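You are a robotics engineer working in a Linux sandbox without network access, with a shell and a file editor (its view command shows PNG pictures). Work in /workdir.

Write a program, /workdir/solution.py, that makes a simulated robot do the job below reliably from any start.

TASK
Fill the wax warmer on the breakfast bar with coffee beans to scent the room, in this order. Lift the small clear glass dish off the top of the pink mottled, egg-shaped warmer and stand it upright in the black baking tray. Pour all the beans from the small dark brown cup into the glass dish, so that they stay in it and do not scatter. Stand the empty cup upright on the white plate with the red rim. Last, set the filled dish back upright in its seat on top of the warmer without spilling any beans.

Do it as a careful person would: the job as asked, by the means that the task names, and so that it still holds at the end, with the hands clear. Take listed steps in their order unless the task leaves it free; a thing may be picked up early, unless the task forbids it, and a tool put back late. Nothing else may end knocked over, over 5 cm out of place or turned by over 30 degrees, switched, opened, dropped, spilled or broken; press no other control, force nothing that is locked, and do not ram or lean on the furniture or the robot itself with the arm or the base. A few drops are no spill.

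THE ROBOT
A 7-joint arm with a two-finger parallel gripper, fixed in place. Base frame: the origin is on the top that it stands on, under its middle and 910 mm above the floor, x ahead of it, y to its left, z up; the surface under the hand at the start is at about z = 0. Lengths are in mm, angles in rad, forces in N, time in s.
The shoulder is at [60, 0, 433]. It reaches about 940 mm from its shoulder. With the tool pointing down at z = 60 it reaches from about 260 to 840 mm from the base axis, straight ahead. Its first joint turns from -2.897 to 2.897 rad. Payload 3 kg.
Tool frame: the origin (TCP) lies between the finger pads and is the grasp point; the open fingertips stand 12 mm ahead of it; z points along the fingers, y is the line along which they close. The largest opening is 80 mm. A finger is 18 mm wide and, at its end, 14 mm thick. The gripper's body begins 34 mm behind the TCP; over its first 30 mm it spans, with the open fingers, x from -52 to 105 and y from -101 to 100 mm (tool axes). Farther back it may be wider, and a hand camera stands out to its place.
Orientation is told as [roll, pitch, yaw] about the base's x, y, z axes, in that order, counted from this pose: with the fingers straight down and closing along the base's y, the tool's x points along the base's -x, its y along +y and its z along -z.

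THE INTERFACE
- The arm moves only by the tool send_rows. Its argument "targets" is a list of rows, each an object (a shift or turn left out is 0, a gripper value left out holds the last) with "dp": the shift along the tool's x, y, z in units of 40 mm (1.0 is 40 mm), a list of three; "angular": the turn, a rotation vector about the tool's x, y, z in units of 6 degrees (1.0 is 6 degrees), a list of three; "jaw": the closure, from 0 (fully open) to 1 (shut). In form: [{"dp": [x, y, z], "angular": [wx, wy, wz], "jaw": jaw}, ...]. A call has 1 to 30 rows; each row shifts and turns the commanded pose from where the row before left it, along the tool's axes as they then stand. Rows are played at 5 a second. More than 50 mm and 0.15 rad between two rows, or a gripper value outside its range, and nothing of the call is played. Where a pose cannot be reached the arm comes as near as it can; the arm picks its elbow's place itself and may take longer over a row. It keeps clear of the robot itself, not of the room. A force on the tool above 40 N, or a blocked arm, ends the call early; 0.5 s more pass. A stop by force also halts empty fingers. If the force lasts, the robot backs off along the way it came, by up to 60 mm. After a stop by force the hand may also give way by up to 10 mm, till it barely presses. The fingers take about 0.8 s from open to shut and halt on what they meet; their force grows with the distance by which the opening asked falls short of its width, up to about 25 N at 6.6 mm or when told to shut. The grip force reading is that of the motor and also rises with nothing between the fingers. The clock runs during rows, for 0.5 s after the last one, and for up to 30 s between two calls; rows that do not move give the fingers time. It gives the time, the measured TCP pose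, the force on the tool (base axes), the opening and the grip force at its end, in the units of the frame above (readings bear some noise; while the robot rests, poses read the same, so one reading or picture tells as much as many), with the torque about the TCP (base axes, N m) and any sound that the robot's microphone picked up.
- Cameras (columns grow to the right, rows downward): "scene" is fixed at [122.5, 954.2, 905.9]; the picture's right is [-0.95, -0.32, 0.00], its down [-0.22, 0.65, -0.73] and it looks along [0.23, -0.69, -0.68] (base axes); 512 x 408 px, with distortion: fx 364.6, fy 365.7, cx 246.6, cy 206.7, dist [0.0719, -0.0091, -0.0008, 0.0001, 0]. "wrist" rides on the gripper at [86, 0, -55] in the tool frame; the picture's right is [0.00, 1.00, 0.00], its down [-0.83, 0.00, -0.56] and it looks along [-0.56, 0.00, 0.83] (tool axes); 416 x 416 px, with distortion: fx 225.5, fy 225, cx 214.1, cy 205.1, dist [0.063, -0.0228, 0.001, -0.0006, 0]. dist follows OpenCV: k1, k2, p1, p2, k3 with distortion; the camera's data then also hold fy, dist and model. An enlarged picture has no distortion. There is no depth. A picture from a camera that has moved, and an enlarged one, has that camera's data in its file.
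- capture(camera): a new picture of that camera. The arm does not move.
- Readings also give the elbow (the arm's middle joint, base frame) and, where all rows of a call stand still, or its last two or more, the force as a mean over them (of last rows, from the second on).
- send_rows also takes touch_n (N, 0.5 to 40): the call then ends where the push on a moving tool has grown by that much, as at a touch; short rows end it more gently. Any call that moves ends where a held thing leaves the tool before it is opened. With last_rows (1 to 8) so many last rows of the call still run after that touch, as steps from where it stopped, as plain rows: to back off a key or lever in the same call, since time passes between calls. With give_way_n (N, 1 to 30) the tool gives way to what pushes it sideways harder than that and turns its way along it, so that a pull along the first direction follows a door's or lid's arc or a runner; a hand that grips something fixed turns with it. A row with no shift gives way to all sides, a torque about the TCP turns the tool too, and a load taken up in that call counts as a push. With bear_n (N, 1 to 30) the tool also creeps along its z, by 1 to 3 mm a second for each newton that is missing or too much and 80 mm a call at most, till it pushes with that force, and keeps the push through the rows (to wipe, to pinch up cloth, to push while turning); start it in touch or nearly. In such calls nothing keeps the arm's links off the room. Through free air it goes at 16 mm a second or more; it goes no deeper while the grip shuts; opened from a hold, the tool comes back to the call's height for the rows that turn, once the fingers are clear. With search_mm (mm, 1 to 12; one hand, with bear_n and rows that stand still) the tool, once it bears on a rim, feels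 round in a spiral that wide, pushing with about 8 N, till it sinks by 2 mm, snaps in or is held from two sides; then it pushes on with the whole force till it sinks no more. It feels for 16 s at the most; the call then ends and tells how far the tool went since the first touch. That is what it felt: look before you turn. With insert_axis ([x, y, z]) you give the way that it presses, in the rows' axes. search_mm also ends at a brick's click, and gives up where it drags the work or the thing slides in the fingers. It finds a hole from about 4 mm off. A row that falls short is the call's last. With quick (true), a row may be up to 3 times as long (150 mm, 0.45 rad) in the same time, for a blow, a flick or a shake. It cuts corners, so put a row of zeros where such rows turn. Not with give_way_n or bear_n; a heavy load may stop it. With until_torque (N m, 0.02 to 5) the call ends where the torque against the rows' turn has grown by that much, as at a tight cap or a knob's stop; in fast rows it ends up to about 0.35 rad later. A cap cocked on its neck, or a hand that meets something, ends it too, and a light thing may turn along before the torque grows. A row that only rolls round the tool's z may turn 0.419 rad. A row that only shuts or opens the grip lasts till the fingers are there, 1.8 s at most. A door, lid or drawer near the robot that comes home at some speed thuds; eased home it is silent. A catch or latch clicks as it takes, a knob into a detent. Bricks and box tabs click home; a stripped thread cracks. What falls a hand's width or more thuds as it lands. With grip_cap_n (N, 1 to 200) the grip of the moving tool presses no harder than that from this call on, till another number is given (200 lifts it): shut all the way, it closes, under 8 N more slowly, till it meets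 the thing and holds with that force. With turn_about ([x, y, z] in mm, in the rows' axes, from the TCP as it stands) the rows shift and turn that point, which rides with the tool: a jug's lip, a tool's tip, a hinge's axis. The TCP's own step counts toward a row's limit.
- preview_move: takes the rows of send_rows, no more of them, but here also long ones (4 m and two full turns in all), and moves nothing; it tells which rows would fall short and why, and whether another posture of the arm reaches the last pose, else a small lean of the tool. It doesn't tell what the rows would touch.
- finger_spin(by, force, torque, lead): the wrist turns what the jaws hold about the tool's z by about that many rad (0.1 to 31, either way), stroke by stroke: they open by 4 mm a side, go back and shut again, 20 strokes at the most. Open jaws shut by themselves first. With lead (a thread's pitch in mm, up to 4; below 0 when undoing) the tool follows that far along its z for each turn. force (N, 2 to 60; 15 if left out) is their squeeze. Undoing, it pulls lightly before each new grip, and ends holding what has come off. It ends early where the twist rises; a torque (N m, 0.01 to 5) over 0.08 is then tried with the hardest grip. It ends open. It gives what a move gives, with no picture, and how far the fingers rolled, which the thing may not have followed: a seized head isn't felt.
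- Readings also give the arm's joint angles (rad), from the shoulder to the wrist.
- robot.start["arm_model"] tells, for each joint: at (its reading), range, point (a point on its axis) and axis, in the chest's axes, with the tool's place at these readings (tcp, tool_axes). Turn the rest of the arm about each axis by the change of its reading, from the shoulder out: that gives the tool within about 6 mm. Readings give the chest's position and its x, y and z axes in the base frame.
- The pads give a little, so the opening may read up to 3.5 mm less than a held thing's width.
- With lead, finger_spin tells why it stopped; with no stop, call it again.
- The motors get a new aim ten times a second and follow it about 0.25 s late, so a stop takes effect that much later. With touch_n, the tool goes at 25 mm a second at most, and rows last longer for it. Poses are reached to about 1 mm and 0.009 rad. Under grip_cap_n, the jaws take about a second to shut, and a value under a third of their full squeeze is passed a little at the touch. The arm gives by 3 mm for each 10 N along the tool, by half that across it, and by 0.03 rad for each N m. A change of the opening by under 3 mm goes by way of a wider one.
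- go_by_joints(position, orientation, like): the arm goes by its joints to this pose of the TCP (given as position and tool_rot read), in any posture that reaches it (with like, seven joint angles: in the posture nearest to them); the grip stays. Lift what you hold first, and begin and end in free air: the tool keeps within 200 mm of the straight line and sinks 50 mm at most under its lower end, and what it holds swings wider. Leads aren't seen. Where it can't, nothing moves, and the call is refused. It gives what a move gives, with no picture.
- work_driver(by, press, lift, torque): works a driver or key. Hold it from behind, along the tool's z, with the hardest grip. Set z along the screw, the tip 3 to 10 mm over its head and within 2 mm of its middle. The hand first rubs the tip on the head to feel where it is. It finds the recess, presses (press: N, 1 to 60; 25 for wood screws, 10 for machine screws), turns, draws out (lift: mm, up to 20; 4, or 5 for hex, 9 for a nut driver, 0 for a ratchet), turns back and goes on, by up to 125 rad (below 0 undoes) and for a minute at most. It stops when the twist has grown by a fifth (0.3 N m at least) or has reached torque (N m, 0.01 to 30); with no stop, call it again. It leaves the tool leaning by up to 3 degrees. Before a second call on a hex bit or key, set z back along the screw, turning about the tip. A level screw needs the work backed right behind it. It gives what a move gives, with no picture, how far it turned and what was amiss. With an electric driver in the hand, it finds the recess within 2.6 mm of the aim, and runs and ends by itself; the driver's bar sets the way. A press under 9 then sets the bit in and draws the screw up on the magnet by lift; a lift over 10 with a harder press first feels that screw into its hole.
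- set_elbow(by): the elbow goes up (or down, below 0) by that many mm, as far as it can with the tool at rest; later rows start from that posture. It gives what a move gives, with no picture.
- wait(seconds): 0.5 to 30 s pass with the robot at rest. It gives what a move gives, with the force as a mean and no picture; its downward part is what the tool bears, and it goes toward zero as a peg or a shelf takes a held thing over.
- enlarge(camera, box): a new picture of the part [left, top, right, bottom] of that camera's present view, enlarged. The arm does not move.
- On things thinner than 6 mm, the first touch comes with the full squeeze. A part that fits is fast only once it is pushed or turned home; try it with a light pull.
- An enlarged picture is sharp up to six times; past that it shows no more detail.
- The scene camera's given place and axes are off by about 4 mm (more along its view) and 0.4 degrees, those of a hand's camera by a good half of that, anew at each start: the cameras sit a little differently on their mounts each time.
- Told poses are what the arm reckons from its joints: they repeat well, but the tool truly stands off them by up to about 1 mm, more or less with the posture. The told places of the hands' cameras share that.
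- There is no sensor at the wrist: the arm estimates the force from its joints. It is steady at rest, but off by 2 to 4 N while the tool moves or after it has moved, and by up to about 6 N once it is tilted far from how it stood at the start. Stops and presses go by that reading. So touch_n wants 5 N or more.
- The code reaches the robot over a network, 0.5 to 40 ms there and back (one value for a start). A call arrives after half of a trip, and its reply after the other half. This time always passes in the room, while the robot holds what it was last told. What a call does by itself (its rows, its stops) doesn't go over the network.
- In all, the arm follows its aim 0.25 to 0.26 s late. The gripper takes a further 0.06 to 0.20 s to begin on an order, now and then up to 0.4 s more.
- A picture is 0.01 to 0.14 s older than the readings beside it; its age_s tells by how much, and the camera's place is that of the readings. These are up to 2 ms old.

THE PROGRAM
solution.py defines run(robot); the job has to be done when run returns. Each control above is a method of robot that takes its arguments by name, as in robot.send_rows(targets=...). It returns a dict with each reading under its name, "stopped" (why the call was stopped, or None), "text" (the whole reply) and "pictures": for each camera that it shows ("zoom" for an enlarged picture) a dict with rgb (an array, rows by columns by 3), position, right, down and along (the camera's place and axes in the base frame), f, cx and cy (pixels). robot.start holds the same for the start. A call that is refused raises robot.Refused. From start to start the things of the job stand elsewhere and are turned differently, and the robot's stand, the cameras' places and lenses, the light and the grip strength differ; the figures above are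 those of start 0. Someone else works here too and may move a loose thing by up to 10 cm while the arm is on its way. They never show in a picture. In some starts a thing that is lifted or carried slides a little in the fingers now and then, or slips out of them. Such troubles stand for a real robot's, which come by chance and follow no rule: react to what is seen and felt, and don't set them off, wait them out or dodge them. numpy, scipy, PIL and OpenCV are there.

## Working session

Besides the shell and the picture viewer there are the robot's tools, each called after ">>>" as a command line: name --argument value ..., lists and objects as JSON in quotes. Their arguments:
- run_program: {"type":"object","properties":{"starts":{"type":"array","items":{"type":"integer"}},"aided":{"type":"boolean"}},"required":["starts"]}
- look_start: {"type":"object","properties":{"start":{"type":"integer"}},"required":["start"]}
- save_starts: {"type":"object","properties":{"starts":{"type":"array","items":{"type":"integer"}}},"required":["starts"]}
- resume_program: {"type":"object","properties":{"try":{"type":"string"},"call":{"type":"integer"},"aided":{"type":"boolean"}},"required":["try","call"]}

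Start 0 reads:
time_s: 0.0
position: [512.3, -54.8, 523.1]
tool_rot: [0.0, 0.0, -0.002]
contact_force: [0.0, 0.0, 0.0]
wrist_torque: [0.0, 0.0, 0.0]
gripper_width: 79.9
grip_force: 0.0
joint angles: [-0.101, -0.33, -0.017, 2.185, -0.005, 1.286, -0.113]
elbow: [36.0, 1.1, 759.1]
chest position: [-0.1, -0.1, 432.8]
chest axes: [[1.0, 0.0, 0.0], [0.0, 1.0, 0.0], [0.0, 0.0, 1.0]]
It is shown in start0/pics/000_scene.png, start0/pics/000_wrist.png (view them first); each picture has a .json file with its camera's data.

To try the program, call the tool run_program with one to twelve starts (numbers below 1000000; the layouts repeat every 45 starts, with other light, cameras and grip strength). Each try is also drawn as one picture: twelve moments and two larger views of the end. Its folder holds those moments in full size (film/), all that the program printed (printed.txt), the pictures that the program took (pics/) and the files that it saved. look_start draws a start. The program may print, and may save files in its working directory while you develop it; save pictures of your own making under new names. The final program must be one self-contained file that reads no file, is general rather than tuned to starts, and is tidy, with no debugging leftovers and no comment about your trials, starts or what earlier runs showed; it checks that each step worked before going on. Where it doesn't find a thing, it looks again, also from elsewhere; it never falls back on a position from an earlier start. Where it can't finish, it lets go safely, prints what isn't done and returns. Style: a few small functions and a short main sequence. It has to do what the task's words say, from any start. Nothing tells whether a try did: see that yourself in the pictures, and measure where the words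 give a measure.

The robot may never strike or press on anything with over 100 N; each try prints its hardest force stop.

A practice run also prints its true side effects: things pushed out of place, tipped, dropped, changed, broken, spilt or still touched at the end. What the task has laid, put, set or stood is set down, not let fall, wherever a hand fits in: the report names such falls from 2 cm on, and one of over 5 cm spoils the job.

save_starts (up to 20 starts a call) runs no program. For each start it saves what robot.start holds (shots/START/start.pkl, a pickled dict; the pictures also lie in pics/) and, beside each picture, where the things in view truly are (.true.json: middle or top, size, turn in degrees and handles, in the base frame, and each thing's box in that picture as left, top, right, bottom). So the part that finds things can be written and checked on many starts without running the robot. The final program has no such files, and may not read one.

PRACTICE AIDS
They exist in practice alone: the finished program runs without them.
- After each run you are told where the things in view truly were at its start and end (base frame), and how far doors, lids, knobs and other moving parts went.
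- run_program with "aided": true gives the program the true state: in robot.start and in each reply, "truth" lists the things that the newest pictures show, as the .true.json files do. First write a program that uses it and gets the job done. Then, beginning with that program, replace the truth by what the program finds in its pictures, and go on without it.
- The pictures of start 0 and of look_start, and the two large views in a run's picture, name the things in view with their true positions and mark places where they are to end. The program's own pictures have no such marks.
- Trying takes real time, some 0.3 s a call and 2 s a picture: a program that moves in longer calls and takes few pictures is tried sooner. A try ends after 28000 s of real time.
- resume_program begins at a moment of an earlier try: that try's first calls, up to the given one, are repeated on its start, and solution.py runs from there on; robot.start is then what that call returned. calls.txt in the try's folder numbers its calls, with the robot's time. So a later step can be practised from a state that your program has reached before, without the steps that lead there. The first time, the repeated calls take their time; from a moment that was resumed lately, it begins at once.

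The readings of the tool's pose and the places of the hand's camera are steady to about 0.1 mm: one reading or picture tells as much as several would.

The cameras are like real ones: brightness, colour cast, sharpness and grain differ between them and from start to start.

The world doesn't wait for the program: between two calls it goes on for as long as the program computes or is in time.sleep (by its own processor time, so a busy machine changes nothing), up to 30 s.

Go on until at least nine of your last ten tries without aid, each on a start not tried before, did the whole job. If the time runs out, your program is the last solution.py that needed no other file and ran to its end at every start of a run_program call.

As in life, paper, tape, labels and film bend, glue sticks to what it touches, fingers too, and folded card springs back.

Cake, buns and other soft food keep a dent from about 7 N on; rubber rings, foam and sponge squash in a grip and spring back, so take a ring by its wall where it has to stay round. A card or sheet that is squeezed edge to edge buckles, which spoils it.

```bash
cd /workdir; ls -laR . | head -50; cat start0/pics/*.json; nproc; free -g; python3 -c "import cv2, scipy, numpy; print(cv2.__version__, scipy.__version__, numpy.__version__)"; pip list 2>/dev/null
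```

```text
.:
total 16
drwxr-xr-x  4 agent agent 4096 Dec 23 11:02 .
drwxr-xr-x 22 root  root  4096 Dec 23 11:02 ..
drwxr-xr-x  2 agent agent 4096 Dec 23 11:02 pics
drwxr-xr-x  3 agent agent 4096 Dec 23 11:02 start0

./pics:
total 8
drwxr-xr-x 2 agent agent 4096 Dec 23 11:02 .
drwxr-xr-x 4 agent agent 4096 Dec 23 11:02 ..

./start0:
total 12
drwxr-xr-x 3 agent agent 4096 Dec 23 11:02 .
drwxr-xr-x 4 agent agent 4096 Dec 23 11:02 ..
drwxr-xr-x 2 agent agent 4096 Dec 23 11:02 pics

./start0/pics:
total 668
drwxr-xr-x 2 agent agent   4096 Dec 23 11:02 .
drwxr-xr-x 3 agent agent   4096 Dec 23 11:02 ..
-rw-r--r-- 1 agent agent    275 Jan  1  1970 000_scene.json
-rw-r--r-- 1 agent agent 378288 Jan  1  1970 000_scene.png
-rw-r--r-- 1 agent agent    270 Jan  1  1970 000_wrist.json
-rw-r--r-- 1 agent agent 285622 Jan  1  1970 000_wrist.png
{"position": [122.5, 954.2, 905.9], "right": [-0.9469, -0.3214, 0.0], "down": [-0.2195, 0.6466, -0.7306], "along": [0.2348, -0.6918, -0.6828], "f": 364.6, "cx": 246.6, "cy": 206.7, "fy": 365.7, "dist": [0.0719, -0.0091, -0.0008, 0.0001, 0], "model": "radial", "age_s": 0.059}{"position": [427.4, -54.7, 578.6], "right": [0.0018, 1.0, -0.001], "down": [0.8264, -0.0008, 0.5631], "along": [0.5631, -0.0018, -0.8264], "f": 225.5, "cx": 214.1, "cy": 205.1, "fy": 225.0, "dist": [0.063, -0.0228, 0.001, -0.0006, 0], "model": "radial", "age_s": 0.038}2
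               total        used        free      shared  buff/cache   available
Mem:               3           0           3           0           0           3
Swap:              0           0           0
4.12.0 1.16.1 2.3.5
```

View /workdir/start0/pics/000_scene.png

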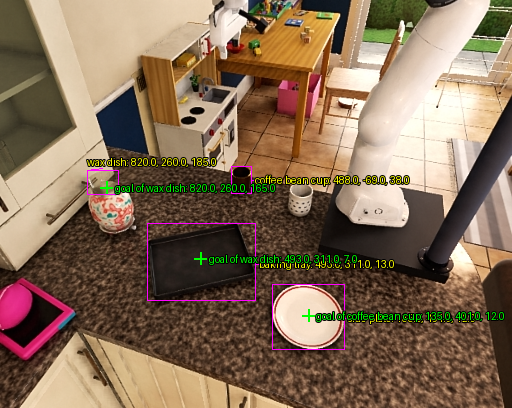

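View /workdir/start0/pics/000_wrist.png

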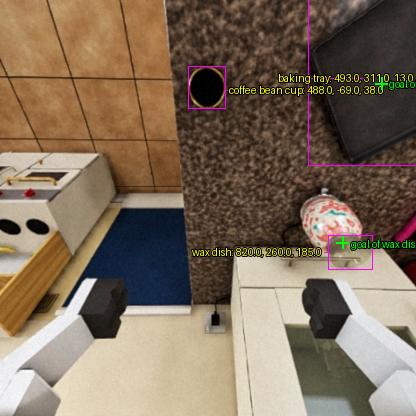

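>>> save_starts --starts '[0,1,2,3,4,5,6,7,8,9,10,11,12,13,14,15,16,17,18,19]'

```text
shots/0: start.pkl, pics/000_scene.true.json, pics/000_wrist.true.json
shots/1: start.pkl, pics/000_scene.true.json, pics/000_wrist.true.json
shots/2: start.pkl, pics/000_scene.true.json, pics/000_wrist.true.json
shots/3: start.pkl, pics/000_scene.true.json, pics/000_wrist.true.json
shots/4: start.pkl, pics/000_scene.true.json, pics/000_wrist.true.json
shots/5: start.pkl, pics/000_scene.true.json, pics/000_wrist.true.json
shots/6: start.pkl, pics/000_scene.true.json, pics/000_wrist.true.json
shots/7: start.pkl, pics/000_scene.true.json, pics/000_wrist.true.json
shots/8: start.pkl, pics/000_scene.true.json, pics/000_wrist.true.json
shots/9: start.pkl, pics/000_scene.true.json, pics/000_wrist.true.json
shots/10: start.pkl, pics/000_scene.true.json, pics/000_wrist.true.json
shots/11: start.pkl, pics/000_scene.true.json, pics/000_wrist.true.json
shots/12: start.pkl, pics/000_scene.true.json, pics/000_wrist.true.json
shots/13: start.pkl, pics/000_scene.true.json, pics/000_wrist.true.json
shots/14: start.pkl, pics/000_scene.true.json, pics/000_wrist.true.json
shots/15: start.pkl, pics/000_scene.true.json, pics/000_wrist.true.json
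shots/16: start.pkl, pics/000_scene.true.json, pics/000_wrist.true.json
shots/17: start.pkl, pics/000_scene.true.json, pics/000_wrist.true.json
shots/18: start.pkl, pics/000_scene.true.json, pics/000_wrist.true.json
shots/19: start.pkl, pics/000_scene.true.json, pics/000_wrist.true.json
```

>>> save_starts --starts '[20,21,22,23,24,25,26,27,28,29,30,31,32,33,34,35,36,37,38,39]'

```text
shots/20: start.pkl, pics/000_scene.true.json, pics/000_wrist.true.json
shots/21: start.pkl, pics/000_scene.true.json, pics/000_wrist.true.json
shots/22: start.pkl, pics/000_scene.true.json, pics/000_wrist.true.json
shots/23: start.pkl, pics/000_scene.true.json, pics/000_wrist.true.json
shots/24: start.pkl, pics/000_scene.true.json, pics/000_wrist.true.json
shots/25: start.pkl, pics/000_scene.true.json, pics/000_wrist.true.json
shots/26: start.pkl, pics/000_scene.true.json, pics/000_wrist.true.json
shots/27: start.pkl, pics/000_scene.true.json, pics/000_wrist.true.json
shots/28: start.pkl, pics/000_scene.true.json, pics/000_wrist.true.json
shots/29: start.pkl, pics/000_scene.true.json, pics/000_wrist.true.json
shots/30: start.pkl, pics/000_scene.true.json, pics/000_wrist.true.json
shots/31: start.pkl, pics/000_scene.true.json, pics/000_wrist.true.json
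shots/32: start.pkl, pics/000_scene.true.json, pics/000_wrist.true.json
shots/33: start.pkl, pics/000_scene.true.json, pics/000_wrist.true.json
shots/34: start.pkl, pics/000_scene.true.json, pics/000_wrist.true.json
shots/35: start.pkl, pics/000_scene.true.json, pics/000_wrist.true.json
shots/36: start.pkl, pics/000_scene.true.json, pics/000_wrist.true.json
shots/37: start.pkl, pics/000_scene.true.json, pics/000_wrist.true.json
shots/38: start.pkl, pics/000_scene.true.json, pics/000_wrist.true.json
shots/39: start.pkl, pics/000_scene.true.json, pics/000_wrist.true.json
```

```bash
cd /workdir; cat > tab.py <<'E'
import pickle,json,glob,numpy as np
for s in sorted(int(x.split('/')[1]) for x in glob.glob('shots/*')):
    d=pickle.load(open(f'shots/{s}/start.pkl','rb'))
    t=json.load(open(f'shots/{s}/pics/000_scene.true.json'))
    print(s,'tcp',d['position'],d['tool_rot'],'cam',d['pictures']['scene']['position'],d['pictures']['scene']['f'],d['pictures']['scene']['rgb'].shape,d['pictures']['wrist']['f'])
    print('    ',' | '.join(f"{x['name'][:6]} {[int(a) for a in x['centre']]} {[int(a) for a in x['size']]} {x['yaw']}" for x in t['things']))
E
python3 tab.py
```

```text
0 tcp [512.3, -54.8, 523.1] [0.0, 0.0, -0.002] cam [122.5 954.2 905.9] 364.6 (408, 512, 3) 225.5
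     wax di [820, 260, 185] [86, 86, 40] -90.0 | baking [493, 311, 13] [300, 220, 25] 34.0 | coffee [488, -69, 38] [72, 68, 75] 88.0 | side p [135, 401, 12] [190, 190, 24] 77.0
1 tcp [275.4, -481.7, 567.8] [-0.002, 0.0, 0.0] cam [ 676.9  542.7 1053.1] 356.1 (408, 512, 3) 225.5
     wax di [764, -396, 185] [86, 86, 40] -135.0 | baking [589, -111, 13] [300, 220, 25] -119.0 | coffee [486, -391, 38] [72, 68, 75] -16.0 | side p [187, 190, 12] [190, 190, 24] 113.0
2 tcp [430.6, 263.2, 479.9] [0.002, 0.0, 0.0] cam [ 821.5 -672.6  808.4] 459.3 (408, 512, 3) 225.5Traceback (most recent call last):
  File "/workdir/tab.py", line 6, in <module>
    print('    ',' | '.join(f"{x['name'][:6]} {[int(a) for a in x['centre']]} {[int(a) for a in x['size']]} {x['yaw']}" for x in t['things']))
                 ~~~~~~~~~~^^^^^^^^^^^^^^^^^^^^^^^^^^^^^^^^^^^^^^^^^^^^^^^^^^^^^^^^^^^^^^^^^^^^^^^^^^^^^^^^^^^^^^^^^^^^^^^^^^^^^^^^^^^^^^^^^^
  File "/workdir/tab.py", line 6, in <genexpr>
    print('    ',' | '.join(f"{x['name'][:6]} {[int(a) for a in x['centre']]} {[int(a) for a in x['size']]} {x['yaw']}" for x in t['things']))
                                                                                                ~^^^^^^^^
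KeyError: 'size'
```

>>> save_starts --starts '[40,41,42,43,44,45,46,47,48,49,50,51,52,53,54,55,56,57,58,59]'

```text
shots/40: start.pkl, pics/000_scene.true.json, pics/000_wrist.true.json
shots/41: start.pkl, pics/000_scene.true.json, pics/000_wrist.true.json
shots/42: start.pkl, pics/000_scene.true.json, pics/000_wrist.true.json
shots/43: start.pkl, pics/000_scene.true.json, pics/000_wrist.true.json
shots/44: start.pkl, pics/000_scene.true.json, pics/000_wrist.true.json
shots/45: start.pkl, pics/000_scene.true.json, pics/000_wrist.true.json
shots/46: start.pkl, pics/000_scene.true.json, pics/000_wrist.true.json
shots/47: start.pkl, pics/000_scene.true.json, pics/000_wrist.true.json
shots/48: start.pkl, pics/000_scene.true.json, pics/000_wrist.true.json
shots/49: start.pkl, pics/000_scene.true.json, pics/000_wrist.true.json
shots/50: start.pkl, pics/000_scene.true.json, pics/000_wrist.true.json
shots/51: start.pkl, pics/000_scene.true.json, pics/000_wrist.true.json
shots/52: start.pkl, pics/000_scene.true.json, pics/000_wrist.true.json
shots/53: start.pkl, pics/000_scene.true.json, pics/000_wrist.true.json
shots/54: start.pkl, pics/000_scene.true.json, pics/000_wrist.true.json
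shots/55: start.pkl, pics/000_scene.true.json, pics/000_wrist.true.json
shots/56: start.pkl, pics/000_scene.true.json, pics/000_wrist.true.json
shots/57: start.pkl, pics/000_scene.true.json, pics/000_wrist.true.json
shots/58: start.pkl, pics/000_scene.true.json, pics/000_wrist.true.json
shots/59: start.pkl, pics/000_scene.true.json, pics/000_wrist.true.json
```

```bash
cd /workdir; cat shots/2/pics/000_scene.true.json; echo; cat > tab.py <<'E'
import pickle,json,glob,numpy as np
for s in sorted(int(x.split('/')[1]) for x in glob.glob('shots/*')):
    d=pickle.load(open(f'shots/{s}/start.pkl','rb'))
    t=json.load(open(f'shots/{s}/pics/000_scene.true.json'))
    if s>47: break
    I=lambda v:','.join(str(int(a)) for a in v)
    print(s,'tcp',I(d['position']),'cam',I(d['pictures']['scene']['position']),int(d['pictures']['scene']['f']),' | '.join(f"{x['name'][:4]} {I(x.get('centre',[]))} {x.get('yaw')}" for x in t['things']))
E
python3 tab.py
```

```text
{"time_s": 0.0, "things": [{"name": "wax dish", "centre": [190.0, 370.0, 185.0], "size": [86.0, 86.0, 40.0], "yaw": 0.0, "tilt": 0, "foot_top_z": [165.0, 205.0], "box": [337, 181, 367, 205]}, {"name": "baking tray", "centre": [307.0, -20.0, 13.0], "size": [300.0, 220.0, 25.0], "yaw": 173.0, "tilt": 0, "foot_top_z": [0.0, 25.0], "box": [219, 276, 370, 385]}, {"name": "coffee bean cup", "centre": [537.0, 124.0, 38.0], "size": [72.0, 68.0, 75.0], "yaw": -162.0, "tilt": 0, "foot_top_z": [0.0, 75.0], "box": [394, 316, 433, 364]}, {"name": "side plate", "centre": [197.0, -329.0, 12.0], "size": [190.0, 190.0, 24.0], "yaw": -71.0, "tilt": 0, "foot_top_z": [0.0, 24.0], "box": [109, 338, 201, 412]}, {"name": "glazed cupboard door", "centre": [178.0, 549.0, 697.0], "handles": [[-25.0, 506.0, 340.0]], "moves": "turns", "axis": [0.0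, 0.0, 1.0], "pivot": [430.0, 541.0, 170.0], "now": 0.0, "shut_open": [0.0, 100.0], "box": [316, -11, 518, 207]}]}
0 tcp 512,-54,523 cam 122,954,905 364 wax  820,260,185 -90.0 | baki 493,311,13 34.0 | coff 488,-69,38 88.0 | side 135,401,12 77.0
1 tcp 275,-481,567 cam 676,542,1053 356 wax  764,-396,185 -135.0 | baki 589,-111,13 -119.0 | coff 486,-391,38 -16.0 | side 187,190,12 113.0
2 tcp 430,263,479 cam 821,-672,808 459 wax  190,370,185 0.0 | baki 307,-20,13 173.0 | coff 537,124,38 -162.0 | side 197,-329,12 -71.0 | glaz 178,549,697 None
3 tcp 414,104,578 cam 139,805,1103 347 wax  820,260,185 -90.0 | baki 375,221,13 -93.0 | coff 518,-56,38 -20.0 | side 7,357,12 -169.0
4 tcp 460,305,574 cam 937,-675,883 434 wax  679,410,185 -45.0 | baki 414,55,13 -155.0 | coff 655,-102,38 -108.0 | side 191,-208,12 -88.0 | glaz 796,546,697 None
5 tcp 475,-60,478 cam 155,979,877 364 wax  820,260,185 -90.0 | baki 561,423,13 -172.0 | coff 646,87,38 126.0 | side 224,394,12 52.0
6 tcp 450,-216,491 cam 1099,-296,965 443 wax  920,160,185 -90.0 | baki 575,324,13 145.0 | coff 675,56,38 145.0 | side 209,317,12 30.0
7 tcp 224,493,534 cam 859,-75,915 413 wax  190,770,185 0.0 | baki 25,313,13 -85.0 | coff 434,463,38 -168.0 | side 286,41,12 -67.0
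8 tcp 200,504,576 cam 485,950,952 412 wax  820,260,185 -90.0 | baki 490,369,13 -79.0 | coff 493,-20,38 154.0 | side 86,315,12 104.0
9 tcp -68,-481,558 cam 954,140,852 380 wax  260,-820,185 180.0 | baki 352,-406,13 140.0 | coff -4,-510,38 172.0 | side 273,-2,12 113.0
10 tcp 508,-40,541 cam 1175,196,868 374 wax  764,-396,185 -135.0 | baki 634,-97,13 106.0 | coff 310,-408,38 -115.0 | side 194,185,12 28.0
11 tcp 367,232,560 cam 66,1021,873 338 wax  820,260,185 -90.0 | baki 511,375,13 113.0 | coff 506,7,38 128.0 | side 188,462,12 46.0
12 tcp 162,362,528 cam 732,930,934 412 wax  820,260,185 -90.0 | baki 528,433,13 -135.0 | coff 480,2,38 114.0 | side 134,370,12 -43.0
13 tcp 253,413,578 cam 535,1057,810 377 wax  820,260,185 -90.0 | baki 484,295,13 64.0 | coff 528,4,38 59.0 | side 139,424,12 -5.0
14 tcp 543,55,576 cam -100,649,1031 309 wax  820,260,185 -90.0 | baki 522,283,13 -168.0 | coff 571,27,38 104.0 | side 204,443,12 -13.0
15 tcp 393,134,558 cam 1337,-84,794 399 wax  750,552,185 -45.0 | baki 493,344,13 54.0 | coff 897,210,38 -172.0 | side 257,139,12 103.0
16 tcp 428,182,570 cam 644,-610,816 411 wax  679,410,185 -45.0 | baki 418,331,13 46.0 | coff 650,144,38 111.0 | side 320,-85,12 69.0
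17 tcp -73,513,576 cam 1426,218,993 556 wax  190,670,185 0.0 | baki 166,380,13 -4.0 | coff 566,534,38 -99.0 | side 299,-94,12 29.0 | glaz 178,849,697 None
18 tcp 458,-174,533 cam 967,186,1082 429 wax  643,445,185 -45.0 | baki 354,261,13 120.0 | coff 562,-39,38 150.0 | side 231,-243,12 -6.0
19 tcp 333,-435,475 cam 730,-705,1075 371 wax  210,-870,185 180.0 | baki 115,-491,13 -179.0 | coff 14,-748,38 46.0 | side 265,-127,12 -16.0
20 tcp 316,-367,572 cam 521,-1067,900 427 wax  770,-190,185 -90.0 | baki 501,-217,13 -30.0 | coff 540,-559,38 89.0 | side 120,-291,12 12.0
21 tcp 248,-362,502 cam 671,424,1066 370 wax  834,-467,185 -135.0 | baki 648,-237,13 -13.0 | coff 388,-471,38 -179.0 | side 302,67,12 97.0
22 tcp 285,326,563 cam 1033,123,1103 400 wax  679,410,185 -45.0 | baki 332,157,13 -49.0 | coff 726,-76,38 -24.0 | side 142,-192,12 -30.0
23 tcp 479,75,501 cam 823,-567,904 372 wax  679,410,185 -45.0 | baki 310,178,13 -10.0 | coff 659,70,38 159.0 | side 288,-258,12 -36.0
24 tcp 520,-81,579 cam 957,-410,951 365 wax  749,481,185 -45.0 | baki 486,306,13 3.0 | coff 607,43,38 -55.0 | side 279,-143,12 112.0
25 tcp 447,119,553 cam 820,-755,1308 554 wax  679,410,185 -45.0 | baki 470,216,13 -10.0 | coff 648,11,38 97.0 | side 223,-210,12 110.0
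26 tcp 82,-396,572 cam 843,-327,1135 355 wax  260,-820,185 180.0 | baki 476,-393,13 -79.0 | coff 27,-522,38 132.0 | side 266,-25,12 -47.0
27 tcp 73,403,520 cam -180,894,955 368 wax  537,693,185 -45.0 | baki 293,532,13 68.0 | coff 638,399,38 129.0 | side 42,308,12 128.0
28 tcp 394,-33,519 cam 865,-874,969 558 wax  920,260,185 -90.0 | baki 559,291,13 63.0 | coff 464,11,38 -105.0 | side 263,260,12 84.0
29 tcp 382,220,501 cam 1133,216,987 434 wax  749,481,185 -45.0 | baki 272,275,13 51.0 | coff 706,344,38 87.0 | side 290,-181,12 -41.0
30 tcp 35,-418,542 cam 1014,-347,909 393 wax  260,-820,185 180.0 | baki 361,-484,13 -81.0 | coff -8,-669,38 -117.0 | side 431,-177,12 15.0
31 tcp 304,237,510 cam 931,-307,1097 392 wax  643,375,185 -45.0 | baki 451,92,13 -131.0 | coff 686,7,38 71.0 | side 164,-228,12 101.0
32 tcp 404,72,503 cam 1058,-319,1327 508 wax  643,375,185 -45.0 | baki 222,218,13 -64.0 | coff 551,49,38 -130.0 | side 135,-240,12 -127.0
33 tcp 312,371,509 cam 998,80,1029 426 wax  679,410,185 -45.0 | baki 240,252,13 -162.0 | coff 571,4,38 30.0 | side 222,-192,12 117.0
34 tcp 405,53,480 cam 1125,270,854 409 wax  693,-396,185 -135.0 | baki 602,22,13 56.0 | coff 332,-422,38 7.0 | side 329,156,12 -179.0
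35 tcp 458,127,582 cam 901,-396,873 393 wax  820,260,185 -90.0 | baki 395,473,13 -96.0 | coff 397,4,38 -65.0 | side 66,389,12 145.0
36 tcp 418,41,556 cam -275,706,778 416 wax  679,552,185 -45.0 | baki 454,405,13 -22.0 | coff 585,119,38 121.0 | side 242,122,12 -179.0
37 tcp 349,247,561 cam 806,-620,809 353 wax  679,410,185 -45.0 | baki 322,322,13 121.0 | coff 462,130,38 -169.0 | side 234,-241,12 -164.0
38 tcp 437,210,485 cam 984,-129,1035 469 wax  870,210,185 -90.0 | baki 494,318,13 -121.0 | coff 650,33,38 122.0 | side 156,331,12 45.0
39 tcp 442,164,557 cam 56,1322,1106 536 wax  820,260,185 -90.0 | baki 507,500,13 89.0 | coff 472,-44,38 -175.0 | side 54,394,12 -64.0
40 tcp 279,396,565 cam 846,-315,956 487 wax  749,552,185 -45.0 | baki 420,407,13 156.0 | coff 752,285,38 26.0 | side 274,67,12 -143.0
41 tcp 417,-53,580 cam 186,-912,985 375 wax  622,-467,185 -135.0 | baki 434,-228,13 -114.0 | coff 231,-525,38 154.0 | side 271,128,12 118.0
42 tcp 143,353,498 cam 974,-305,840 415 wax  820,260,185 -90.0 | baki 500,399,13 54.0 | coff 406,44,38 101.0 | side 101,324,12 -66.0
43 tcp 468,-11,497 cam 1109,-24,914 439 wax  749,481,185 -45.0 | baki 380,423,13 -52.0 | coff 711,53,38 140.0 | side 260,163,12 -158.0
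44 tcp 341,-326,489 cam 76,-972,845 430 wax  764,-467,185 -135.0 | baki 597,-229,13 102.0 | coff 385,-534,38 -104.0 | side 335,92,12 -131.0
45 tcp 378,-118,584 cam -163,683,996 308 wax  820,260,185 -90.0 | baki 493,311,13 34.0 | coff 488,-69,38 88.0 | side 135,401,12 77.0
46 tcp 500,-22,578 cam 910,672,816 370 wax  764,-396,185 -135.0 | baki 589,-111,13 -119.0 | coff 486,-391,38 -16.0 | side 187,190,12 113.0
47 tcp 403,92,509 cam 802,405,1027 417 wax  190,370,185 0.0 | baki 307,-20,13 173.0 | coff 537,124,38 -162.0 | side 197,-329,12 -71.0
```

```bash
cd /workdir; mkdir -p v; cat > mont.py <<'E'
import sys,cv2,numpy as np
def mont(files,out,cols=3,scale=1.0,labels=None):
    ims=[]
    for i,f in enumerate(files):
        im=cv2.imread(f) if isinstance(f,str) else f
        im=cv2.resize(im,None,fx=scale,fy=scale,interpolation=cv2.INTER_CUBIC if scale>1 else cv2.INTER_AREA)
        if labels: cv2.putText(im,str(labels[i]),(4,18),0,0.6,(0,255,0),2)
        ims.append(im)
    h=max(i.shape[0] for i in ims);w=max(i.shape[1] for i in ims)
    rows=(len(ims)+cols-1)//cols
    M=np.zeros((rows*h,cols*w,3),np.uint8)
    for i,im in enumerate(ims): M[i//cols*h:i//cols*h+im.shape[0],i%cols*w:i%cols*w+im.shape[1]]=im
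    cv2.imwrite(out,M)
E
python3 -c "
from mont import *
for k in range(4):
    r=range(k*12,k*12+12)
    mont([f'shots/{s}/pics/000_scene.png' for s in r],f'v/sc{k}.png',4,labels=list(r))
    mont([f'shots/{s}/pics/000_wrist.png' for s in r],f'v/wr{k}.png',4,labels=list(r))
"
```

```text
(no output)
```

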